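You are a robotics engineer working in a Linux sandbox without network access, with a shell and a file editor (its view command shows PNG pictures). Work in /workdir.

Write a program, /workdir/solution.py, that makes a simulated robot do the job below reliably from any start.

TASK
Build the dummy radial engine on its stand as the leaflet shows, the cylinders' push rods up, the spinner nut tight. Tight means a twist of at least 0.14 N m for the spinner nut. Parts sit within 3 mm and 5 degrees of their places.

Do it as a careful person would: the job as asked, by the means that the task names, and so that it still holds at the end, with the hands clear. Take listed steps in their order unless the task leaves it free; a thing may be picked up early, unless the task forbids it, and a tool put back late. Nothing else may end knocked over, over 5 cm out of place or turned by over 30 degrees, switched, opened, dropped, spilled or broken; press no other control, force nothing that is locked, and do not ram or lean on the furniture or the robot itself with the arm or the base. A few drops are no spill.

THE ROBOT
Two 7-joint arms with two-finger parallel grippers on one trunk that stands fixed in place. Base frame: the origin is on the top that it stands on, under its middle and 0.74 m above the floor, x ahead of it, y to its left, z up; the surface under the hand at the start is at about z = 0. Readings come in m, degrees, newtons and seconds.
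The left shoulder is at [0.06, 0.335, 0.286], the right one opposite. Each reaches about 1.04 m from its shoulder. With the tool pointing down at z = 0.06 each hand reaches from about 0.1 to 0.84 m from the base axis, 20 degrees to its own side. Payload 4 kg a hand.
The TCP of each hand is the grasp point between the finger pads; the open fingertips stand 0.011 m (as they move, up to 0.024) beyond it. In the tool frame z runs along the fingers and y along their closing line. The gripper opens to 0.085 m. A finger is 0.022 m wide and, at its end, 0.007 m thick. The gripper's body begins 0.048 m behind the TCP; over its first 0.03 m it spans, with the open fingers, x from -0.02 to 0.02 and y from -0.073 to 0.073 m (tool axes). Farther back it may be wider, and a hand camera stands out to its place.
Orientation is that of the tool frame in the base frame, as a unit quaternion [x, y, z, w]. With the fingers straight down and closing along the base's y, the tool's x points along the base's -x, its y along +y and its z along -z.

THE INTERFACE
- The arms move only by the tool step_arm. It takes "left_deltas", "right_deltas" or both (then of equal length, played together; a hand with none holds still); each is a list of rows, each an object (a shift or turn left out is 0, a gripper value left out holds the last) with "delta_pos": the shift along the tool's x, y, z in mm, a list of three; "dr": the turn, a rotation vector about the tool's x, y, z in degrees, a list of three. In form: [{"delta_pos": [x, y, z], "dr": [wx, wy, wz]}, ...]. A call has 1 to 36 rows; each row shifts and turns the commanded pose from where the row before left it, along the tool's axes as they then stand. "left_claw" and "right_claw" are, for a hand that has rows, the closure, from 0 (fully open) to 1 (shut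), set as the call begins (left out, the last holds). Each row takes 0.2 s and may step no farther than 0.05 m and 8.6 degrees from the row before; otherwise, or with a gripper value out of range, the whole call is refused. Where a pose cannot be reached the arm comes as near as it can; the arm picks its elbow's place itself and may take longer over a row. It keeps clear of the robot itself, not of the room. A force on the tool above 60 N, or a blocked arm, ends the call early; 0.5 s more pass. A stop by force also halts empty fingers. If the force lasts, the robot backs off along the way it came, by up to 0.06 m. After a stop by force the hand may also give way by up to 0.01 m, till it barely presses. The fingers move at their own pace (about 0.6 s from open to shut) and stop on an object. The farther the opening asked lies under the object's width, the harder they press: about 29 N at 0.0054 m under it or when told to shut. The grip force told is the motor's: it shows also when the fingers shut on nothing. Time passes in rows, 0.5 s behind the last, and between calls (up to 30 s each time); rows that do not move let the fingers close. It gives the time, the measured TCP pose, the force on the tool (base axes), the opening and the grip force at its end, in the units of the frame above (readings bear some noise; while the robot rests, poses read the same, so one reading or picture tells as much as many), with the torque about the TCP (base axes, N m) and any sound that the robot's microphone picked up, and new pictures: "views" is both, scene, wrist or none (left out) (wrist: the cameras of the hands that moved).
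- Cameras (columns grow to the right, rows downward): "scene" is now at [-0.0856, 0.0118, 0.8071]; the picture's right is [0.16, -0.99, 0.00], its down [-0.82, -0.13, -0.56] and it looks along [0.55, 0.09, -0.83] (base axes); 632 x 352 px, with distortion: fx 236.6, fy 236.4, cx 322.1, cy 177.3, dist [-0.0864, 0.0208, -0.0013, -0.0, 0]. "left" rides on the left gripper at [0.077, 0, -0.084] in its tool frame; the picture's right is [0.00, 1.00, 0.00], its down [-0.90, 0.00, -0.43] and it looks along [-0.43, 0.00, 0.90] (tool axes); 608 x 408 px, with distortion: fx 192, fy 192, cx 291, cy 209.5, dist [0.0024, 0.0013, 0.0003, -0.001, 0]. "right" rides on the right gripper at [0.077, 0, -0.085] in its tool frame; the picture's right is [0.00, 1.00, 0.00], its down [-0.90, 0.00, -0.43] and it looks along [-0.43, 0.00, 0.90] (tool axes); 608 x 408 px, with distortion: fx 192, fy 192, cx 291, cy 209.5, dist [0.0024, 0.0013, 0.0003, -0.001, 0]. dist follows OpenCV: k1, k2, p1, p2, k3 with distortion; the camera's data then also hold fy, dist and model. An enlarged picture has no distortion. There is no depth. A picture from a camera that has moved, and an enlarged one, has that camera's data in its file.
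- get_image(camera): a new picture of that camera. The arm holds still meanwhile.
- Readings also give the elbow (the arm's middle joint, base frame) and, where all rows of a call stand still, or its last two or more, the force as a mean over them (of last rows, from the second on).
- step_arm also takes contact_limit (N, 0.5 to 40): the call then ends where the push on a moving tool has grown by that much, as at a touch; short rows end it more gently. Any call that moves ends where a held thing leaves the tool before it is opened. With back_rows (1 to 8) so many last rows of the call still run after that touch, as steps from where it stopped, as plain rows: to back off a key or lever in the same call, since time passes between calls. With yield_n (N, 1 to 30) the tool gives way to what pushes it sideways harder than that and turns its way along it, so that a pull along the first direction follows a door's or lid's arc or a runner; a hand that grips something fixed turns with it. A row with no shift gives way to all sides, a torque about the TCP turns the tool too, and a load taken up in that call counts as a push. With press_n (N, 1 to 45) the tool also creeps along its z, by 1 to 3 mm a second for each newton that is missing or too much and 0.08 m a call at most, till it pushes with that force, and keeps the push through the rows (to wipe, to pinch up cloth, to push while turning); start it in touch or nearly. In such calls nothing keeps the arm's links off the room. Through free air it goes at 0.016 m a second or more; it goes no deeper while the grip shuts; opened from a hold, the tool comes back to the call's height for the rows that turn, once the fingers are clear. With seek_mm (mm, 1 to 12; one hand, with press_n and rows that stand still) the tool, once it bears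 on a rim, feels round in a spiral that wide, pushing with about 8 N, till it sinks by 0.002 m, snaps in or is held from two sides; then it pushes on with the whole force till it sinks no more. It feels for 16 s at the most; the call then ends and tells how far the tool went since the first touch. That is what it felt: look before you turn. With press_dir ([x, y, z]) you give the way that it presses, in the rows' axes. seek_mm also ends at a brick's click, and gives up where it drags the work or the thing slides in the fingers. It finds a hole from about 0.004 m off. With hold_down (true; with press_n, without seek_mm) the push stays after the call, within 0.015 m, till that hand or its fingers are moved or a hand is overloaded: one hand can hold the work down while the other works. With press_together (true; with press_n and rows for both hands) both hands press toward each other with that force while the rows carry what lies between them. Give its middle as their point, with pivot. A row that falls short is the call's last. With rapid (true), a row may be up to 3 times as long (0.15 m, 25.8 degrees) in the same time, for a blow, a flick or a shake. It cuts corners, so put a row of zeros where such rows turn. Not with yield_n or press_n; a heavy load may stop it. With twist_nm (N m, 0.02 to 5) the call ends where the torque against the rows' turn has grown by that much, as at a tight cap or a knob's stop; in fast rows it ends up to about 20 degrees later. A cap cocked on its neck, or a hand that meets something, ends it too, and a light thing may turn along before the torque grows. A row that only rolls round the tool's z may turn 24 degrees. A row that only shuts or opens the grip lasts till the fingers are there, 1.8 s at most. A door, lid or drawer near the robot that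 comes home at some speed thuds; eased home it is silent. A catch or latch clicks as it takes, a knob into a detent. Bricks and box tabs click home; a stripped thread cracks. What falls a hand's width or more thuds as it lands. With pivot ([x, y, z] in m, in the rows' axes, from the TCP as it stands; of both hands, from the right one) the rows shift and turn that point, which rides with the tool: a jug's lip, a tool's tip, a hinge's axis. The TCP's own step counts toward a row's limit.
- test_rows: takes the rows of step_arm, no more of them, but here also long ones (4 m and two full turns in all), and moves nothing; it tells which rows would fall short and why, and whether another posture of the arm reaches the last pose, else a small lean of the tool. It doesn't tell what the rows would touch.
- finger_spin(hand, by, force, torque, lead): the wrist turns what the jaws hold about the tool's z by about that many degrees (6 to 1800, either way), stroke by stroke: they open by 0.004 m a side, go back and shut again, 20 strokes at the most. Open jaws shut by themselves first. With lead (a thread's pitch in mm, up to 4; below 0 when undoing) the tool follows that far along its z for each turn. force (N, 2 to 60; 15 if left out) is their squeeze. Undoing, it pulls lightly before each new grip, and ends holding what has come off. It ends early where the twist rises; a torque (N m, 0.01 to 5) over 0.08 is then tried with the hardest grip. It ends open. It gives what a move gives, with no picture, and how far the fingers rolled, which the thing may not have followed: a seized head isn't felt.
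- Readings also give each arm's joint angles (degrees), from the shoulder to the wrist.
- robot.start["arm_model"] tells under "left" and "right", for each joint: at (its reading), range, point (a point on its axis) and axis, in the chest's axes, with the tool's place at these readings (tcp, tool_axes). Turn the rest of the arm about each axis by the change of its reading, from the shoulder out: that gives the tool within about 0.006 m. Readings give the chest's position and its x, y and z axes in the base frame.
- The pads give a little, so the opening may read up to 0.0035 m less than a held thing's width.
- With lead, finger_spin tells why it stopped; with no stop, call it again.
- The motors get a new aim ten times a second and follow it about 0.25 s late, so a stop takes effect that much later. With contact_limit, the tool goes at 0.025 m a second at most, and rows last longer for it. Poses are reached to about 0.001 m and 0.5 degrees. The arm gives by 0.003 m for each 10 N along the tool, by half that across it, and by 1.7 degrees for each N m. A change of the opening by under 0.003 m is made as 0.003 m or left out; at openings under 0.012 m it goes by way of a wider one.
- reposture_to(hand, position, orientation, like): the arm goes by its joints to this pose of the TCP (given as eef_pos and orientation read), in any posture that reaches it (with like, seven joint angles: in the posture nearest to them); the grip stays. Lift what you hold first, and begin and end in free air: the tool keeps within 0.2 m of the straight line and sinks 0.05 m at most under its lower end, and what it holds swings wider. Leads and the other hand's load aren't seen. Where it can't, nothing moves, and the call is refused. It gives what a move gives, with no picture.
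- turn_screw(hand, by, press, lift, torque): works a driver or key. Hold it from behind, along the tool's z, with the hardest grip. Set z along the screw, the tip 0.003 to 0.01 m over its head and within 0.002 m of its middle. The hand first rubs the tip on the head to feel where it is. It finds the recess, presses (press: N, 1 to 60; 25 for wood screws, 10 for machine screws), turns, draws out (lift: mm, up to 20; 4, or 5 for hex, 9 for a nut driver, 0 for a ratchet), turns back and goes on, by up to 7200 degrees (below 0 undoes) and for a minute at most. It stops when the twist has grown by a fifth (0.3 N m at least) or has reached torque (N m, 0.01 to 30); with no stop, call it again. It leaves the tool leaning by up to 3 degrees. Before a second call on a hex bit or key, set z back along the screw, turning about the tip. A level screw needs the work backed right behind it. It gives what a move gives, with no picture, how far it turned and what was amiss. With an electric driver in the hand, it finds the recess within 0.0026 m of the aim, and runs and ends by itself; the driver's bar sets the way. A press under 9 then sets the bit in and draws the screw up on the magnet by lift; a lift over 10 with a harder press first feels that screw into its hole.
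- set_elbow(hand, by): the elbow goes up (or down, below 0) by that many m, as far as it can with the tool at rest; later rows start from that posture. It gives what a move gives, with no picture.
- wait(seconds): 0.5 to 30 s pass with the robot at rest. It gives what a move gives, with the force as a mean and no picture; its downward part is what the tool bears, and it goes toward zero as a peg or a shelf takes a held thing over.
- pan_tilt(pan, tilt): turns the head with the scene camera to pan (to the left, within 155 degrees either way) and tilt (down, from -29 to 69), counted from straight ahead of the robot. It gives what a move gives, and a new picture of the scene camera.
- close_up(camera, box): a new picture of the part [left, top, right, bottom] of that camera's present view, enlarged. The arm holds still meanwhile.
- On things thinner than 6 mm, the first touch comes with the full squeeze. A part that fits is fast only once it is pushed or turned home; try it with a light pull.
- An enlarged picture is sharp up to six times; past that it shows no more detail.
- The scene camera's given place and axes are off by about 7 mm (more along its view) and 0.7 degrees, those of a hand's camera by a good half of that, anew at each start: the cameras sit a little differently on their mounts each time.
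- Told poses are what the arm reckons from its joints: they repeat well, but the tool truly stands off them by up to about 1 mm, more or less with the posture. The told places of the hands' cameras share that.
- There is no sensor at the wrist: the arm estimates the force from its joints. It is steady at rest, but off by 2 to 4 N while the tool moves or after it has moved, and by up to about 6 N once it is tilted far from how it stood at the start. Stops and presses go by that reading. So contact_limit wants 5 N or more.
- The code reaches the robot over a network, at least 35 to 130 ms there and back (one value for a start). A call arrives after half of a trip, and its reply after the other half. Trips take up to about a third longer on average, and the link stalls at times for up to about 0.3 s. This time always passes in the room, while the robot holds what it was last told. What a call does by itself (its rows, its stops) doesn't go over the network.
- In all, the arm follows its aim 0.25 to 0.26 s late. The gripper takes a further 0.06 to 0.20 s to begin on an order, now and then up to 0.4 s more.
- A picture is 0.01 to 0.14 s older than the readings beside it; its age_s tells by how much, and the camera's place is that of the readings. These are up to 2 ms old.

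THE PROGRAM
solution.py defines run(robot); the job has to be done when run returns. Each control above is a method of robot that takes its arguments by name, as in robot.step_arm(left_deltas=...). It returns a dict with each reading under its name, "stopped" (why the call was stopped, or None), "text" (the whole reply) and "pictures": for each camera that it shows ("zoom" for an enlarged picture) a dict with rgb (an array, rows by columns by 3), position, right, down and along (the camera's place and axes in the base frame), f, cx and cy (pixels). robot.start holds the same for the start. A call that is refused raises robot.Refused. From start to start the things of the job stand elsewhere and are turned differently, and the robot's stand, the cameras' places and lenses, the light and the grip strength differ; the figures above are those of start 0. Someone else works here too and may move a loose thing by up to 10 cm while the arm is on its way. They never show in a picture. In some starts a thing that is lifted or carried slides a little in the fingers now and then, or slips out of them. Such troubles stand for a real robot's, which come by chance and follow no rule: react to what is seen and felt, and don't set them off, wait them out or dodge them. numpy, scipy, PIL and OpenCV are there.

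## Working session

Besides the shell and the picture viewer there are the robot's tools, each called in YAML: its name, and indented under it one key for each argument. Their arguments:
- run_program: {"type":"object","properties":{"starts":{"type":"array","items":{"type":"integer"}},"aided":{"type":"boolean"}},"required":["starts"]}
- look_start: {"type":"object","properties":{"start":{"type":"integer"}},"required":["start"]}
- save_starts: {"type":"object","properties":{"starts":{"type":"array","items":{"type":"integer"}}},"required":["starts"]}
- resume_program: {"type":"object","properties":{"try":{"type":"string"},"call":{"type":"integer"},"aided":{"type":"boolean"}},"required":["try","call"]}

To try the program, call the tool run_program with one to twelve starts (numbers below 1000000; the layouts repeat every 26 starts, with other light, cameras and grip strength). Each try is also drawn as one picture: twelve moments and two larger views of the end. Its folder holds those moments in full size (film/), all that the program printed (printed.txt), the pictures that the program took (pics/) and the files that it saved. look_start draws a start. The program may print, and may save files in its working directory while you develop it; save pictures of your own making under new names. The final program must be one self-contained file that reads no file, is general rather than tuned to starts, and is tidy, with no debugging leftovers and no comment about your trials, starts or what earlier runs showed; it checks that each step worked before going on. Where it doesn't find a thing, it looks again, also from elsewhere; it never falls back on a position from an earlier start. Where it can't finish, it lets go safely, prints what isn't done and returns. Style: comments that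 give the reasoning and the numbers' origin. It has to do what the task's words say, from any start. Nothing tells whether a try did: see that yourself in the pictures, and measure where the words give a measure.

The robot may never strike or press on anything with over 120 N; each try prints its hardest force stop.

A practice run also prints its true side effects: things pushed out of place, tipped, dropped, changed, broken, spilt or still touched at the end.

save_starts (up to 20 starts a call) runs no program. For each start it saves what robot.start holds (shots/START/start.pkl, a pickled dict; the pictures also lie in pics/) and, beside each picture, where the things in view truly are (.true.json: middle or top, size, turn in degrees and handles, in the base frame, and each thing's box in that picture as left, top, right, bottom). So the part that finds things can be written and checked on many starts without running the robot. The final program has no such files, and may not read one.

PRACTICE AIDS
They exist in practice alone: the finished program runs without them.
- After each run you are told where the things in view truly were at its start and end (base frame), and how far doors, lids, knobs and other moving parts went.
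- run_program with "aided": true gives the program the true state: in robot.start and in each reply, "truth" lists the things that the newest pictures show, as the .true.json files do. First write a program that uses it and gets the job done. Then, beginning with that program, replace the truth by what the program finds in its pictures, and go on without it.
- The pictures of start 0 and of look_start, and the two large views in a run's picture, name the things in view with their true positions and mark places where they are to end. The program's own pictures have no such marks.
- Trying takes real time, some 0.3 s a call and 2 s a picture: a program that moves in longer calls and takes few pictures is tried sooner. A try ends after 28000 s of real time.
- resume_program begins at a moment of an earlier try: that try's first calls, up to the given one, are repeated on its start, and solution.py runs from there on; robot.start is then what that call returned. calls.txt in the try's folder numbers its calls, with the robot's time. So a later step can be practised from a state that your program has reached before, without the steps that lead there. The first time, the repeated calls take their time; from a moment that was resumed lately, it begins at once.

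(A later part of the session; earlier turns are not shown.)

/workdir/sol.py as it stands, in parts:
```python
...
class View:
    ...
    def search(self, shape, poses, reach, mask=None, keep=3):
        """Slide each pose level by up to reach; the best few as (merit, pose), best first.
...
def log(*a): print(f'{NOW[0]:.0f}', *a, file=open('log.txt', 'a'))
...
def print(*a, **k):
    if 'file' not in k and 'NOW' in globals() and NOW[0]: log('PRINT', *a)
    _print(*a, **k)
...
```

run_program:
  starts: [1028,1054,1080,1035,1038,1039,1014,1016,1030,1037]
  aided: true

```text
start 1028: the program ran to its end; ended at 914 s after 413 calls; force stops 0; side effects: none; picture: runs/042_start1028/film.png
truly, at the start (base frame, m): finned cylinder middle [0.665, 0.181, 0.015], turned 166.0 degrees; finned cylinder middle [0.681, 0.358, 0.015], turned 24.0 degrees; finned cylinder middle [0.548, 0.221, 0.015], turned 133.0 degrees; finned cylinder middle [0.48, 0.306, 0.015], turned 81.0 degrees; finned cylinder middle [0.573, 0.115, 0.015], turned -122.0 degrees; finned cylinder middle [0.716, -0.078, 0.015], turned 130.0 degrees; finned cylinder middle [0.793, 0.287, 0.015], turned 101.0 degrees; crankcase cover middle [0.043, 0.179, 0.015], turned -172.0 degrees; ignition ring middle [0.19, 0.216, 0.005], turned 103.0 degrees; drive hub middle [0.547, 0.32, 0.006], turned 126.0 degrees; wooden propeller middle [0.332, 0.333, 0.006], turned -12.0 degrees; propeller washer middle [0.151, 0.138, 0.016], turned 159.0 degrees; spinner nut middle [0.289, 0.156, 0.013], turned -66.0 degrees; leaflet middle [0.389, -0.122, 0.133], turned 174.0 degrees; washer peg middle [0.151, 0.138, 0.011], turned 159.0 degrees
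truly, at the end (base frame, m): finned cylinder middle [0.343, 0.17, 0.059], turned 167.0 degrees; finned cylinder middle [0.457, 0.17, 0.059], turned 13.0 degrees; finned cylinder middle [0.375, 0.209, 0.059], turned 115.0 degrees; finned cylinder middle [0.426, 0.209, 0.059], turned 64.0 degrees; finned cylinder middle [0.354, 0.121, 0.059], turned -142.0 degrees; finned cylinder middle [0.4, 0.098, 0.059], turned -90.0 degrees; finned cylinder middle [0.446, 0.12, 0.059], turned -39.0 degrees; crankcase cover middle [0.4, 0.157, 0.083], turned -173.0 degrees; ignition ring middle [0.4, 0.156, 0.087], turned 103.0 degrees; drive hub middle [0.4, 0.157, 0.104], turned 126.0 degrees; wooden propeller middle [0.4, 0.157, 0.116], turned -1.0 degrees; propeller washer middle [0.4, 0.157, 0.124], turned 154.0 degrees; spinner nut middle [0.4, 0.157, 0.143], turned -105.0 degrees
The engine is built and its nut is tight.

start 1054: the program ran to its end; ended at 1004 s after 441 calls; force stops 0; side effects: none; picture: runs/042_start1054/film.png
truly, at the start (base frame, m): finned cylinder middle [0.665, 0.181, 0.015], turned 166.0 degrees; finned cylinder middle [0.681, 0.358, 0.015], turned 24.0 degrees; finned cylinder middle [0.548, 0.221, 0.015], turned 133.0 degrees; finned cylinder middle [0.48, 0.306, 0.015], turned 81.0 degrees; finned cylinder middle [0.573, 0.115, 0.015], turned -122.0 degrees; finned cylinder middle [0.716, -0.078, 0.015], turned 130.0 degrees; finned cylinder middle [0.793, 0.287, 0.015], turned 101.0 degrees; crankcase cover middle [0.043, 0.179, 0.015], turned -172.0 degrees; ignition ring middle [0.19, 0.216, 0.005], turned 103.0 degrees; drive hub middle [0.547, 0.32, 0.006], turned 126.0 degrees; wooden propeller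 middle [0.332, 0.333, 0.006], turned -12.0 degrees; propeller washer middle [0.151, 0.138, 0.016], turned 159.0 degrees; spinner nut middle [0.289, 0.156, 0.013], turned -66.0 degrees; leaflet middle [0.389, -0.122, 0.133], turned 174.0 degrees; washer peg middle [0.151, 0.138, 0.011], turned 159.0 degrees
truly, at the end (base frame, m): finned cylinder middle [0.343, 0.17, 0.059], turned 167.0 degrees; finned cylinder middle [0.457, 0.17, 0.059], turned 13.0 degrees; finned cylinder middle [0.446, 0.121, 0.059], turned -39.0 degrees; finned cylinder middle [0.425, 0.21, 0.059], turned 65.0 degrees; finned cylinder middle [0.354, 0.121, 0.059], turned -142.0 degrees; finned cylinder middle [0.4, 0.099, 0.059], turned -90.0 degrees; finned cylinder middle [0.375, 0.21, 0.059], turned 115.0 degrees; crankcase cover middle [0.4, 0.157, 0.083], turned -179.0 degrees; ignition ring middle [0.4, 0.157, 0.087], turned 103.0 degrees; drive hub middle [0.4, 0.157, 0.104], turned 127.0 degrees; wooden propeller middle [0.4, 0.157, 0.116], turned 0.0 degrees; propeller washer middle [0.4, 0.157, 0.124], turned 156.0 degrees; spinner nut middle [0.4, 0.157, 0.143], turned -72.0 degrees
Setback: the fingers missed the cylinder.
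The engine is built and its nut is tight.

start 1080: the program ran to its end; ended at 960 s after 433 calls; force stops 0; side effects: none; picture: runs/042_start1080/film.png
truly, at the start (base frame, m): finned cylinder middle [0.665, 0.181, 0.015], turned 166.0 degrees; finned cylinder middle [0.681, 0.358, 0.015], turned 24.0 degrees; finned cylinder middle [0.548, 0.221, 0.015], turned 133.0 degrees; finned cylinder middle [0.48, 0.306, 0.015], turned 81.0 degrees; finned cylinder middle [0.573, 0.115, 0.015], turned -122.0 degrees; finned cylinder middle [0.716, -0.078, 0.015], turned 130.0 degrees; finned cylinder middle [0.793, 0.287, 0.015], turned 101.0 degrees; crankcase cover middle [0.043, 0.179, 0.015], turned -172.0 degrees; ignition ring middle [0.19, 0.216, 0.005], turned 103.0 degrees; drive hub middle [0.547, 0.32, 0.006], turned 126.0 degrees; wooden propeller middle [0.332, 0.333, 0.006], turned -12.0 degrees; propeller washer middle [0.151, 0.138, 0.016], turned 159.0 degrees; spinner nut middle [0.289, 0.156, 0.013], turned -66.0 degrees; leaflet middle [0.389, -0.122, 0.133], turned 174.0 degrees; washer peg middle [0.151, 0.138, 0.011], turned 159.0 degrees
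truly, at the end (base frame, m): finned cylinder middle [0.343, 0.17, 0.059], turned 167.0 degrees; finned cylinder middle [0.457, 0.17, 0.059], turned 13.0 degrees; finned cylinder middle [0.375, 0.209, 0.059], turned 116.0 degrees; finned cylinder middle [0.425, 0.209, 0.059], turned 65.0 degrees; finned cylinder middle [0.355, 0.121, 0.059], turned -141.0 degrees; finned cylinder middle [0.4, 0.098, 0.059], turned -90.0 degrees; finned cylinder middle [0.446, 0.121, 0.059], turned -38.0 degrees; crankcase cover middle [0.4, 0.157, 0.083], turned -172.0 degrees; ignition ring middle [0.401, 0.156, 0.087], turned 103.0 degrees; drive hub middle [0.4, 0.157, 0.104], turned 123.0 degrees; wooden propeller middle [0.4, 0.157, 0.116], turned 0.0 degrees; propeller washer middle [0.4, 0.157, 0.124], turned 155.0 degrees; spinner nut middle [0.4, 0.157, 0.143], turned -162.0 degrees
Setback: the fingers missed the drive hub.
The engine is built and its nut is tight.

start 1035: the program ran to its end; ended at 916 s after 444 calls; force stops 0; side effects: none; picture: runs/042_start1035/film.png
truly, at the start (base frame, m): finned cylinder middle [0.64, 0.302, 0.015], turned 53.0 degrees; finned cylinder middle [0.733, 0.102, 0.015], turned 171.0 degrees; finned cylinder middle [0.743, 0.38, 0.015], turned -34.0 degrees; finned cylinder middle [0.849, 0.397, 0.015], turned -114.0 degrees; finned cylinder middle [0.752, 0.279, 0.015], turned -113.0 degrees; finned cylinder middle [0.647, 0.207, 0.015], turned 1.0 degrees; finned cylinder middle [0.563, 0.294, 0.015], turned -139.0 degrees; crankcase cover middle [0.221, 0.18, 0.015], turned 162.0 degrees; ignition ring middle [0.321, 0.372, 0.005], turned -19.0 degrees; drive hub middle [0.112, 0.264, 0.006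], turned 74.0 degrees; wooden propeller middle [0.479, 0.396, 0.006], turned 156.0 degrees; propeller washer middle [0.172, 0.313, 0.016], turned 171.0 degrees; spinner nut middle [0.19, 0.41, 0.013], turned 90.0 degrees; leaflet middle [0.56, -0.07, 0.133], turned -171.0 degrees
truly, at the end (base frame, m): finned cylinder middle [0.475, 0.26, 0.059], turned 65.0 degrees; finned cylinder middle [0.393, 0.22, 0.059], turned 167.0 degrees; finned cylinder middle [0.495, 0.17, 0.059], turned -39.0 degrees; finned cylinder middle [0.425, 0.26, 0.059], turned 116.0 degrees; finned cylinder middle [0.45, 0.148, 0.059], turned -90.0 degrees; finned cylinder middle [0.507, 0.22, 0.059], turned 13.0 degrees; finned cylinder middle [0.404, 0.171, 0.059], turned -141.0 degrees; crankcase cover middle [0.45, 0.207, 0.083], turned 162.0 degrees; ignition ring middle [0.449, 0.206, 0.087], turned -19.0 degrees; drive hub middle [0.45, 0.207, 0.104], turned 73.0 degrees; wooden propeller middle [0.45, 0.207, 0.116], turned -180.0 degrees; propeller washer middle [0.45, 0.207, 0.124], turned 172.0 degrees; spinner nut middle [0.45, 0.207, 0.143], turned 134.0 degrees
Setback: the spinner nut slipped out.
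The engine is built and its nut is tight.

start 1038: the program ran to its end; ended at 921 s after 431 calls; force stops 0; side effects: none; picture: runs/042_start1038/film.png
truly, at the start (base frame, m): finned cylinder middle [0.698, 0.254, 0.015], turned 92.0 degrees; finned cylinder middle [0.836, 0.273, 0.015], turned 122.0 degrees; finned cylinder middle [0.509, 0.044, 0.015], turned -155.0 degrees; finned cylinder middle [0.602, 0.218, 0.015], turned 75.0 degrees; finned cylinder middle [0.488, 0.251, 0.015], turned 145.0 degrees; finned cylinder middle [0.683, 0.122, 0.015], turned 50.0 degrees; finned cylinder middle [0.779, 0.124, 0.015], turned 177.0 degrees; crankcase cover middle [0.088, 0.161, 0.015], turned -62.0 degrees; ignition ring middle [-0.004, 0.241, 0.005], turned -179.0 degrees; drive hub middle [0.27, 0.259, 0.006], turned -62.0 degrees; wooden propeller middle [0.481, 0.352, 0.006], turned 6.0 degrees; propeller washer middle [0.232, 0.144, 0.016], turned -145.0 degrees; spinner nut middle [0.285, 0.365, 0.013], turned 93.0 degrees; leaflet middle [0.371, -0.136, 0.133], turned 175.0 degrees; washer peg middle [0.232, 0.144, 0.011], turned -145.0 degrees
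truly, at the end (base frame, m): finned cylinder middle [0.375, 0.21, 0.059], turned 115.0 degrees; finned cylinder middle [0.457, 0.17, 0.059], turned 13.0 degrees; finned cylinder middle [0.354, 0.12, 0.059], turned -142.0 degrees; finned cylinder middle [0.446, 0.12, 0.059], turned -39.0 degrees; finned cylinder middle [0.343, 0.17, 0.059], turned 167.0 degrees; finned cylinder middle [0.426, 0.21, 0.059], turned 64.0 degrees; finned cylinder middle [0.4, 0.098, 0.059], turned -90.0 degrees; crankcase cover middle [0.4, 0.157, 0.083], turned -62.0 degrees; ignition ring middle [0.4, 0.156, 0.087], turned -180.0 degrees; drive hub middle [0.4, 0.157, 0.104], turned -67.0 degrees; wooden propeller middle [0.4, 0.157, 0.116], turned -1.0 degrees; propeller washer middle [0.4, 0.157, 0.124], turned -142.0 degrees; spinner nut middle [0.4, 0.157, 0.143], turned -59.0 degrees
The engine is built and its nut is tight.

start 1039: the program ran to its end; ended at 961 s after 466 calls; force stops 0; side effects: none; picture: runs/042_start1039/film.png
truly, at the start (base frame, m): finned cylinder middle [0.671, 0.39, 0.015], turned 34.0 degrees; finned cylinder middle [0.833, 0.377, 0.015], turned -17.0 degrees; finned cylinder middle [0.527, 0.37, 0.015], turned -48.0 degrees; finned cylinder middle [0.622, 0.147, 0.015], turned -31.0 degrees; finned cylinder middle [0.324, 0.243, 0.015], turned 152.0 degrees; finned cylinder middle [0.705, 0.209, 0.015], turned 174.0 degrees; finned cylinder middle [0.89, 0.158, 0.015], turned -120.0 degrees; crankcase cover middle [0.32, 0.14, 0.015], turned 164.0 degrees; ignition ring middle [0.112, 0.222, 0.005], turned -128.0 degrees; drive hub middle [0.513, 0.103, 0.006], turned -4.0 degrees; wooden propeller middle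 [0.367, 0.33, 0.006], turned 166.0 degrees; propeller washer middle [0.226, 0.19, 0.016], turned -174.0 degrees; spinner nut middle [0.211, 0.366, 0.013], turned -151.0 degrees; leaflet middle [0.395, -0.067, 0.133], turned 169.0 degrees; washer peg middle [0.226, 0.19, 0.011], turned -174.0 degrees
truly, at the end (base frame, m): finned cylinder middle [0.475, 0.26, 0.059], turned 64.0 degrees; finned cylinder middle [0.45, 0.149, 0.059], turned -90.0 degrees; finned cylinder middle [0.495, 0.171, 0.059], turned -38.0 degrees; finned cylinder middle [0.506, 0.22, 0.059], turned 13.0 degrees; finned cylinder middle [0.393, 0.22, 0.059], turned 167.0 degrees; finned cylinder middle [0.404, 0.17, 0.059], turned -141.0 degrees; finned cylinder middle [0.424, 0.26, 0.059], turned 116.0 degrees; crankcase cover middle [0.45, 0.207, 0.083], turned 165.0 degrees; ignition ring middle [0.45, 0.207, 0.087], turned -127.0 degrees; drive hub middle [0.45, 0.207, 0.104], turned -4.0 degrees; wooden propeller middle [0.45, 0.207, 0.116], turned 180.0 degrees; propeller washer middle [0.45, 0.207, 0.124], turned -173.0 degrees; spinner nut middle [0.45, 0.207, 0.143], turned 104.0 degrees
The engine is built and its nut is tight.

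start 1014: the program ran to its end; ended at 935 s after 471 calls; force stops 0; side effects: none; picture: runs/042_start1014/film.png
truly, at the start (base frame, m): finned cylinder middle [0.373, 0.018, 0.015], turned -125.0 degrees; finned cylinder middle [0.347, 0.126, 0.015], turned -91.0 degrees; finned cylinder middle [0.653, 0.086, 0.015], turned 71.0 degrees; finned cylinder middle [0.572, 0.018, 0.015], turned 30.0 degrees; finned cylinder middle [0.356, -0.187, 0.015], turned -57.0 degrees; finned cylinder middle [0.193, 0.005, 0.015], turned -161.0 degrees; finned cylinder middle [0.367, -0.08, 0.015], turned 51.0 degrees; crankcase cover middle [0.548, 0.314, 0.015], turned -10.0 degrees; ignition ring middle [0.632, 0.525, 0.005], turned 178.0 degrees; drive hub middle [0.809, 0.253, 0.006], turned -88.0 degrees; wooden propeller middle [0.594, 0.113, 0.006], turned -134.0 degrees; propeller washer middle [0.694, 0.274, 0.016], turned 35.0 degrees; spinner nut middle [0.629, 0.22, 0.013], turned 114.0 degrees; leaflet middle [0.372, 0.402, 0.133], turned 52.0 degrees
truly, at the end (base frame, m): finned cylinder middle [0.433, 0.122, 0.059], turned -122.0 degrees; finned cylinder middle [0.484, 0.117, 0.059], turned -71.0 degrees; finned cylinder middle [0.423, 0.213, 0.059], turned 135.0 degrees; finned cylinder middle [0.514, 0.203, 0.059], turned 32.0 degrees; finned cylinder middle [0.52, 0.152, 0.059], turned -19.0 degrees; finned cylinder middle [0.406, 0.165, 0.059], turned -174.0 degrees; finned cylinder middle [0.471, 0.23, 0.059], turned 83.0 degrees; crankcase cover middle [0.465, 0.172, 0.083], turned 5.0 degrees; ignition ring middle [0.465, 0.172, 0.087], turned -167.0 degrees; drive hub middle [0.464, 0.172, 0.104], turned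 -73.0 degrees; wooden propeller middle [0.465, 0.172, 0.116], turned -135.0 degrees; propeller washer middle [0.464, 0.172, 0.124], turned 53.0 degrees; spinner nut middle [0.465, 0.172, 0.143], turned 157.0 degrees
Setback: the spinner nut slipped out.
The engine is built and its nut is tight.

start 1016: the program ran to its end; ended at 875 s after 426 calls; force stops 0; side effects: none; picture: runs/042_start1016/film.png
truly, at the start (base frame, m): finned cylinder middle [0.282, -0.265, 0.015], turned -108.0 degrees; finned cylinder middle [0.191, -0.057, 0.015], turned 31.0 degrees; finned cylinder middle [0.261, 0.173, 0.015], turned 35.0 degrees; finned cylinder middle [0.268, -0.11, 0.015], turned 70.0 degrees; finned cylinder middle [0.392, 0.0, 0.015], turned 130.0 degrees; finned cylinder middle [0.225, 0.077, 0.015], turned 125.0 degrees; finned cylinder middle [0.368, 0.108, 0.015], turned 108.0 degrees; crankcase cover middle [0.622, 0.219, 0.015], turned 62.0 degrees; ignition ring middle [0.767, 0.411, 0.005], turned 94.0 degrees; drive hub middle [0.58, 0.294, 0.006], turned -170.0 degrees; wooden propeller middle [0.652, 0.087, 0.006], turned -125.0 degrees; propeller washer middle [0.68, 0.299, 0.016], turned 26.0 degrees; spinner nut middle [0.755, 0.2, 0.013], turned -163.0 degrees; leaflet middle [0.405, 0.415, 0.133], turned 36.0 degrees
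truly, at the end (base frame, m): finned cylinder middle [0.484, 0.117, 0.059], turned -70.0 degrees; finned cylinder middle [0.514, 0.203, 0.059], turned 32.0 degrees; finned cylinder middle [0.519, 0.153, 0.059], turned -19.0 degrees; finned cylinder middle [0.471, 0.23, 0.059], turned 84.0 degrees; finned cylinder middle [0.406, 0.165, 0.059], turned -174.0 degrees; finned cylinder middle [0.433, 0.122, 0.059], turned -122.0 degrees; finned cylinder middle [0.423, 0.213, 0.059], turned 135.0 degrees; crankcase cover middle [0.464, 0.172, 0.083], turned 78.0 degrees; ignition ring middle [0.465, 0.172, 0.087], turned 109.0 degrees; drive hub middle [0.465, 0.172, 0.104], turned -151.0 degrees; wooden propeller middle [0.465, 0.172, 0.116], turned -135.0 degrees; propeller washer middle [0.465, 0.172, 0.124], turned 39.0 degrees; spinner nut middle [0.465, 0.172, 0.143], turned -133.0 degrees
The engine is built and its nut is tight.

start 1030: the program ran to its end; ended at 1064 s after 461 calls; force stops 0; side effects: none; picture: runs/042_start1030/film.png
truly, at the start (base frame, m): finned cylinder middle [0.686, 0.154, 0.015], turned 74.0 degrees; finned cylinder middle [0.573, 0.264, 0.015], turned -14.0 degrees; finned cylinder middle [0.521, 0.057, 0.015], turned 21.0 degrees; finned cylinder middle [0.76, 0.115, 0.015], turned -76.0 degrees; finned cylinder middle [0.609, 0.06, 0.015], turned 167.0 degrees; finned cylinder middle [0.915, 0.3, 0.015], turned 26.0 degrees; finned cylinder middle [0.757, 0.234, 0.015], turned 83.0 degrees; crankcase cover middle [0.218, 0.082, 0.015], turned 159.0 degrees; ignition ring middle [0.329, 0.048, 0.005], turned 32.0 degrees; drive hub middle [0.056, 0.235, 0.006], turned 139.0 degrees; wooden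 propeller middle [0.495, 0.334, 0.006], turned -12.0 degrees; propeller washer middle [0.207, 0.318, 0.016], turned 176.0 degrees; spinner nut middle [0.3, 0.182, 0.013], turned -88.0 degrees; leaflet middle [0.525, -0.128, 0.133], turned 175.0 degrees; washer peg middle [0.207, 0.318, 0.011], turned 176.0 degrees
truly, at the end (base frame, m): finned cylinder middle [0.475, 0.21, 0.059], turned 65.0 degrees; finned cylinder middle [0.496, 0.121, 0.059], turned -39.0 degrees; finned cylinder middle [0.507, 0.17, 0.059], turned 13.0 degrees; finned cylinder middle [0.45, 0.099, 0.059], turned -90.0 degrees; finned cylinder middle [0.393, 0.17, 0.059], turned 167.0 degrees; finned cylinder middle [0.405, 0.121, 0.059], turned -141.0 degrees; finned cylinder middle [0.425, 0.21, 0.059], turned 116.0 degrees; crankcase cover middle [0.45, 0.157, 0.083], turned 160.0 degrees; ignition ring middle [0.451, 0.157, 0.087], turned 32.0 degrees; drive hub middle [0.45, 0.157, 0.104], turned 129.0 degrees; wooden propeller middle [0.45, 0.157, 0.116], turned 0.0 degrees; propeller washer middle [0.45, 0.157, 0.124], turned -173.0 degrees; spinner nut middle [0.45, 0.157, 0.143], turned 136.0 degrees
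The engine is built and its nut is tight.

start 1037: the program ran to its end; ended at 907 s after 443 calls; force stops 0; side effects: none; picture: runs/042_start1037/film.png
truly, at the start (base frame, m): finned cylinder middle [0.677, -0.006, 0.015], turned -113.0 degrees; finned cylinder middle [0.7, 0.079, 0.015], turned -175.0 degrees; finned cylinder middle [0.663, 0.2, 0.015], turned 31.0 degrees; finned cylinder middle [0.755, 0.182, 0.015], turned -36.0 degrees; finned cylinder middle [0.724, 0.342, 0.015], turned -50.0 degrees; finned cylinder middle [0.611, 0.091, 0.015], turned 150.0 degrees; finned cylinder middle [0.522, 0.209, 0.015], turned 109.0 degrees; crankcase cover middle [0.215, 0.071, 0.015], turned -170.0 degrees; ignition ring middle [-0.054, 0.3, 0.005], turned -49.0 degrees; drive hub middle [0.407, 0.047, 0.006], turned 95.0 degrees; wooden propeller middle [0.434, 0.331, 0.006], turned 169.0 degrees; propeller washer middle [0.253, 0.285, 0.016], turned 153.0 degrees; spinner nut middle [0.269, 0.158, 0.013], turned 108.0 degrees; leaflet middle [0.378, -0.13, 0.133], turned 178.0 degrees; washer peg middle [0.253, 0.285, 0.011], turned 153.0 degrees
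truly, at the end (base frame, m): finned cylinder middle [0.354, 0.121, 0.059], turned -141.0 degrees; finned cylinder middle [0.343, 0.17, 0.059], turned 167.0 degrees; finned cylinder middle [0.457, 0.17, 0.059], turned 13.0 degrees; finned cylinder middle [0.445, 0.121, 0.059], turned -38.0 degrees; finned cylinder middle [0.4, 0.098, 0.059], turned -90.0 degrees; finned cylinder middle [0.374, 0.21, 0.059], turned 116.0 degrees; finned cylinder middle [0.425, 0.21, 0.059], turned 65.0 degrees; crankcase cover middle [0.4, 0.157, 0.083], turned -170.0 degrees; ignition ring middle [0.399, 0.157, 0.087], turned -48.0 degrees; drive hub middle [0.4, 0.157, 0.104], turned 96.0 degrees; wooden propeller middle [0.4, 0.157, 0.116], turned -180.0 degrees; propeller washer middle [0.4, 0.157, 0.124], turned 148.0 degrees; spinner nut middle [0.4, 0.157, 0.143], turned 20.0 degrees
The engine is built and its nut is tight.
```

```bash
cd /workdir; for d in runs/042_*; do echo "== $d"; grep -E "TEST|square" $d/log.txt | awk '{printf "%s ", ($2=="TEST") ? "T" $5 : $3 "/" $4 "/" $(NF-2)}'; echo; done; for s in 1028 1054 1080; do grep -A6 -m2 "PLAN spinner" runs/042_start$s/log.txt | grep -E "PLAN|shut|held|found" | cut -c1-130; echo; done; for s in 1054 1080; do grep -B5 -A4 "missed" runs/042_start$s/log.txt | cut -c1-190; echo; done; grep -h "left the tool" runs/042*/log.txt | cut -c1-250; grep -c REFUSED runs/042*/log.txt
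```

```text
== runs/042_start1014
1/1.35/-134.0 T-70 71/1.21/-134.0 0/1.31/155.0 -70/1.22/155.0 0/1.11/-135.0 0/1.21/-135.0 
== runs/042_start1016
1/1.34/-134.0 T-35 36/1.3/-134.0 1/1.31/-169.0 -35/1.19/-169.0 0/1.08/-135.0 0/1.25/-135.0 
== runs/042_start1028
1/1.32/1.0 T6 -5/1.32/1.0 -1/1.24/5.0 5/1.19/5.0 -1/1.24/-1.0 -1/1.32/-1.0 
== runs/042_start1030
1/1.3/1.0 T55 -54/1.16/1.0 0/1.29/55.0 54/1.16/55.0 0/1.05/0.0 0/1.24/0.0 
== runs/042_start1035
1/1.26/-179.0 T-12 13/1.22/-179.0 0/1.27/168.0 -12/1.08/168.0 0/1.24/-180.0 0/1.22/-180.0 
== runs/042_start1037
0/1.24/-179.0 T88 -87/1.29/-179.0 1/1.31/-92.0 88/1.19/-92.0 0/1.08/-180.0 0/1.27/-180.0 
== runs/042_start1038
-1/1.21/-1.0 T6 -7/1.19/-1.0 -1/1.07/5.0 6/1.05/5.0 0/1.1/-1.0 -1/1.21/-1.0 
== runs/042_start1039
0/1.28/-180.0 T6 -6/1.29/-180.0 0/1.32/-174.0 6/1.17/-174.0 0/1.25/180.0 0/1.29/180.0 
== runs/042_start1054
1/1.28/1.0 T20 -19/1.3/1.0 0/1.28/20.0 20/1.09/20.0 0/1.24/0.0 0/1.27/0.0 
== runs/042_start1080
1/1.31/0.0 T6 -6/1.26/0.0 0/1.25/6.0 6/1.11/6.0 0/1.19/0.0 -1/1.25/0.0 
101 PLAN spinner nut right [0.289 0.156 0.013] span 35 leans [15.  6.] open 51 cost 301 fetch drawn
168 found 26 spinner nut yaw 124 up -0.00 m 2.06 [0.29  0.157 0.013] [('spi', 3.11), ('spi', 2.77), ('spi', 2.48)] truth spinner  
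174 shut z=27.2 off=[[-0.27  0.41 -0.16] [-0.05 -0.01 -0.31]] F=[0.6 0.3 0.5] w=34.6 stop=None
193 held 27 spinner nut 1.08 [[-1.49 -0.17  0.02] [ 0.01 -0.01  0.  ]] w=34.6 truth spinner  d=[-0.3 -0.1 -0.1] yaw 117.0 tilt 97
620 PLAN spinner nut left [0.658 0.03  0.013] span 26 leans [ 60. -39.] open 42 cost 135 fetch 
629 found 80 spinner nut yaw -106 up -0.16 m 2.39 [0.658 0.03  0.013] [('spi', 3.44), ('spi', 3.1), ('spi', 2.91)] truth spinner  
637 shut z=23.8 off=[[ 0.37 -0.64 -0.18] [ 0.04  0.06 -0.16]] F=[ 1.9 -2.3  2.2] w=25.2 stop=None
647 held 81 spinner nut 1.4 [[0.77 0.21 0.94] [ 0.   -0.03 -0.  ]] w=25.2 truth spinner  d=[-1.1 -1.1 -0.2] yaw -121.0 tilt 0

139 PLAN spinner nut right [0.29  0.157 0.013] span 35 leans [15.  6.] open 51 cost 306 fetch drawn
208 found 32 spinner nut yaw 120 up -0.00 m 2.14 [0.291 0.157 0.013] [('spi', 3.19), ('spi', 2.84), ('spi', 2.64)] truth spinner  
215 shut z=26.9 off=[[0.25 0.14 0.34] [ 0.2  -0.08 -0.3 ]] F=[0.2 2.3 1.9] w=34.4 stop=None
232 held 33 spinner nut 1.21 [[-1.64 -0.08 -0.09] [ 0.01 -0.01  0.  ]] w=34.4 truth spinner  d=[-0.5 -0.3 -0. ] yaw 115.0 tilt 97
706 PLAN spinner nut left [0.599 0.122 0.013] span 26 leans [ 60. -39.] open 42 cost 135 fetch 
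716 found 90 spinner nut yaw -104 up -0.16 m 2.42 [0.598 0.123 0.013] [('spi', 3.47), ('spi', 3.13), ('spi', 2.88)] truth spinner 
722 shut z=23.1 off=[[-0.07  0.14  0.3 ] [0.02 0.03 0.02]] F=[-0.6 -0.2  0. ] w=25.3 stop=None
735 held 91 spinner nut 1.38 [[0.71 0.04 0.56] [-0.   -0.04  0.  ]] w=25.3 truth spinner  d=[-0.1 -0.7  0.4] yaw -119.0 tilt 0

133 PLAN spinner nut right [0.289 0.156 0.013] span 35 leans [15.  6.] open 51 cost 297 fetch drawn
201 found 32 spinner nut yaw 119 up -0.00 m 2.11 [0.29  0.156 0.013] [('spi', 3.16), ('spi', 2.84), ('spi', 2.65)] truth spinner  
207 shut z=27.2 off=[[ 0.09  0.09 -0.06] [-0.08 -0.04  0.  ]] F=[ 0.4  0.1 -0.2] w=34.5 stop=None
223 held 33 spinner nut 1.18 [[-1.25  0.1   0.09] [-0.    0.01 -0.  ]] w=34.5 truth spinner  d=[ 0.2 -0.8  0.2] yaw 124.0 tilt 96
663 PLAN spinner nut left [0.598 0.121 0.013] span 26 leans [ 60. -39.] open 42 cost 135 fetch 
673 found 87 spinner nut yaw -105 up -0.16 m 2.41 [0.599 0.123 0.013] [('spi', 3.46), ('spi', 3.11), ('spi', 2.91)] truth spinner 
679 shut z=23.1 off=[[-0.25  0.3   0.08] [-0.05  0.06 -0.04]] F=[ 3.1  1.  -2.8] w=25.2 stop=None
691 held 88 spinner nut 1.41 [[0.63 0.04 1.1 ] [-0.   -0.03  0.  ]] w=25.2 truth spinner  d=[-0.1 -0.3  0.2] yaw -120.0 tilt 0

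277 PLAN cylinder left [0.548 0.221 0.015] span 26 leans [-0.] open 42 cost 13  
283 survey 40 1
283 found 41 cylinder yaw 133 up 1.00 m 2.52 [0.547 0.222 0.015] [('cyl', 3.57), ('cyl', 3.15), ('spi', 2.05)] truth finned c d=[-0.5  0.6  0.4] yaw 133.0 tilt 0
283 glide margin [0.059]
290 shut z=28.9 off=[[ 0.2   0.19 -0.17] [ 0.09  0.21 -0.18]] F=[-1.7 -0.3  1.4] w=0.0 stop=None
290 PRINT Setback: the fingers missed the cylinder.
313 survey 42 1
313 found 43 cylinder yaw 142 up 1.00 m 1.62 [0.529 0.155 0.015] [('cyl', 2.49), ('spi', 2.4), ('dri', 2.16)] truth finned c d=[-1.2 -2.9  0.4] yaw 149.0 tilt 0
313 PLAN cylinder left [0.481 0.307 0.015] span 26 leans [0.] open 42 cost 14  
319 survey 44 1

514 PLAN drive hub left [0.546 0.32  0.006] span 26 leans [0.] open 42 cost 0  
533 survey 70 1
533 found 71 drive hub yaw -0 up 1.00 m 2.75 [0.546 0.32  0.006] [('dri', 3.8), ('dri', 3.45), ('spi', 2.33)] truth drive hu d=[-0.9  0.3 -0. ] yaw 126.0 tilt 0
533 glide margin [0.056]
539 shut z=26.2 off=[[ 0.04 -0.26 -0.15] [ 0.   -0.    0.05]] F=[ 1.3 -0.9  0.1] w=0.0 stop=None
539 PRINT Setback: the fingers missed the drive hub.
546 survey 72 1
546 found 73 drive hub yaw -0 up 1.00 m 2.60 [0.618 0.312 0.006] [('dri', 3.5), ('spi', 2.37), ('spi', 2.26)] truth drive hu d=[-0.6 -1.  -0. ] yaw 124.0 tilt 0
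546 PLAN drive hub left [0.618 0.312 0.006] span 26 leans [0.] open 42 cost 13  
550 survey 74 1

582 ! reposture_to stopped (left hand): the held thing left the tool; the commanded pose is now the measured one None [(array([0.629, 0.22 , 0.107]), array([0.61 , 0.282, 0.121]), 0.0, 'spinner nut')]
648 ! step_arm stopped in row 4 (left hand): the held thing left the tool; the commanded pose is now the measured one None [(array([0.39 , 0.391, 0.027]), array([0.389, 0.39 , 0.103]), 0.0, 'spinner nut')]
runs/042_start1014/log.txt:0
runs/042_start1016/log.txt:1
runs/042_start1028/log.txt:0
runs/042_start1030/log.txt:3
runs/042_start1035/log.txt:3
runs/042_start1037/log.txt:1
runs/042_start1038/log.txt:2
runs/042_start1039/log.txt:0
runs/042_start1054/log.txt:0
runs/042_start1080/log.txt:0
```

```bash
cd /workdir; cat > t_sl.py <<'EOF'
import glob, re, collections, numpy as np
N = collections.Counter(); S = collections.Counter()
for f in sorted(glob.glob('runs/0[234]*/log.txt')):
    if int(f[5:8]) < 20 or int(f[5:8]) in (40, 41): continue
    plan = None
    for l in open(f):
        w = l.split()
        if len(w) < 2: continue
        if w[1] == 'PLAN':
            m = re.search(r'PLAN (.*?) (left|right) .* span (\d+) leans \[(.*?)\]', l); plan = m and (m[1], m[3], ' '.join(m[4].replace('-0.', '0.').split()))
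        elif w[1] == 'shut' and plan:
            t0 = int(w[0]); width = float(re.search(r'w=([\d.]+)', l)[1]); N[plan] += width > 5
        elif 'slipped out' in l: S[plan] += 1; print(f[5:-8], plan, 'w', width, 'after', int(w[0]) - t0, 's')
        elif w[1] == 'held' and '[[' in l:
            v = [float(x) for x in re.search(r'\[\[(.*?)\]', l)[1].split()]
            if np.abs(v).max() > 3 and float(l.split('[[')[0].split()[-1]) > .85: print('     slid', f[5:-8], plan, v)
for k in sorted(N):
    if k[0] in ('spinner nut', 'cover'): print(k, N[k], S[k])
EOF
python t_sl.py
```

```text
     slid 020_start45 ('cylinder', '26', '-30.') [5.98, -0.06, -2.7]
020_start7 ('cylinder', '26', '0.') w 25.6 after 2 s
020_start7 ('spinner nut', '26', '0.') w 25.2 after 4 s
020_start8 ('cylinder', '26', '15.') w 25.5 after 4 s
028_start4 ('cover', '30', '15.') w 30.0 after 3 s
028_start45 ('cylinder', '26', '30.') w 25.9 after 3 s
     slid 028_start45 ('cylinder', '26', '0.') [3.16, 0.13, 0.18]
028_start5 ('drive hub', '26', '0.') w 24.0 after 7 s
028_start54 ('spinner nut', '26', '-30. 60.') w 25.9 after 1 s
028_start54 ('spinner nut', '26', '0. -9.') w 25.6 after 8 s
     slid 028_start7 ('ignition ring', '46', '45.') [-3.04, 0.1, 1.71]
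028_start8 ('spinner nut', '26', '15.') w 24.8 after 1 s
033_start11 ('spinner nut', '26', '-30. 60.') w 24.7 after 8 s
033_start21 ('cover', '30', '15.') w 29.7 after 2 s
033_start21 ('cover', '30', '15.') w 29.0 after 7 s
033_start25 ('propeller', '24', '0.') w 24.0 after 18 s
033_start25 ('spinner nut', '26', '-45. 54.') w 25.3 after 4 s
034_start208 ('drive hub', '26', '15.') w 24.0 after 5 s
     slid 034_start227 ('cylinder', '26', '-30.') [3.14, -0.04, -2.68]
035_start238 ('cylinder', '26', '0.') w 25.7 after 2 s
035_start247 ('ignition ring', '46', '30.') w 44.1 after 1 s
035_start253 ('spinner nut', '26', '-30. 60.') w 25.2 after 14 s
     slid 035_start259 ('cylinder', '26', '15.') [-1.08, 0.26, 4.14]
035_start259 ('spinner nut', '26', '30. 21.') w 25.8 after 1 s
042_start1014 ('spinner nut', '33', '0. 0.') w 33.6 after 3 s
042_start1035 ('spinner nut', '26', '0.') w 25.5 after 1 s
     slid 042_start1054 ('drive hub', '26', '0.') [-4.12, 0.03, 0.0]
('cover', '30', '0.') 26 0
('cover', '30', '15.') 37 3
('cover', '30', '30.') 5 0
('spinner nut', '26', '-15. -15.') 1 0
('spinner nut', '26', '-15. -6.') 1 0
('spinner nut', '26', '-30. 60.') 17 3
('spinner nut', '26', '-30. 62.') 2 0
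('spinner nut', '26', '-45. 54.') 19 1
('spinner nut', '26', '-45. 56.') 1 0
('spinner nut', '26', '0.') 88 2
('spinner nut', '26', '0. -9.') 3 1
('spinner nut', '26', '0. 0.') 5 0
('spinner nut', '26', '0. 9.') 11 0
('spinner nut', '26', '15.') 18 1
('spinner nut', '26', '15. 15.') 1 0
('spinner nut', '26', '15. 24.') 5 0
('spinner nut', '26', '30. 21.') 3 1
('spinner nut', '26', '45. -45.') 1 0
('spinner nut', '26', '60. -30.') 6 0
('spinner nut', '26', '60. -32.') 1 0
('spinner nut', '26', '60. -38.') 1 0
('spinner nut', '26', '60. -39.') 15 0
('spinner nut', '31', '0. 0.') 1 0
('spinner nut', '31', '0. 9.') 1 0
('spinner nut', '31', '45. 54.') 1 0
('spinner nut', '33', '0. 0.') 1 1
('spinner nut', '34', '0. 0.') 5 0
('spinner nut', '34', '0. 9.') 1 0
('spinner nut', '34', '15.') 1 0
('spinner nut', '34', '15. 6.') 2 0
('spinner nut', '34', '30.') 1 0
('spinner nut', '35', '0. -9.') 1 0
('spinner nut', '35', '0. 9.') 2 0
('spinner nut', '35', '15. 6.') 5 0
('spinner nut', '35', '30. 21.') 2 0
('spinner nut', '35', '45. 54.') 0 0
('spinner nut', '36', '15. 6.') 1 0
('spinner nut', '36', '30. 39.') 1 0
```

```bash
cd /workdir && grep -n "1.2 or more" src/*.py; cat build.sh; wc -l src/*.py
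```

```text
src/h_job.py:311:        """By how many degrees the propeller stands off its place. A true fit has a merit of 1.2 or more."""
#!/bin/bash
# usage: build.sh            -> dev build (logs)
#        build.sh hook.py    -> dev build + hook
#        build.sh final      -> final
cat src/*.py dev_common.py > sol.py
if [ "$1" = final ]; then cat src/*.py | grep -v '# DEV$' > solution.py; else cat src/*.py dev_common.py $1 > solution.py; fi
   108 src/a_head.py
   251 src/b_shapes.py
   234 src/c_view.py
   371 src/d_arm.py
   109 src/e_cell.py
   273 src/f_survey.py
   264 src/g_plan.py
   465 src/h_job.py
  2075 total
```

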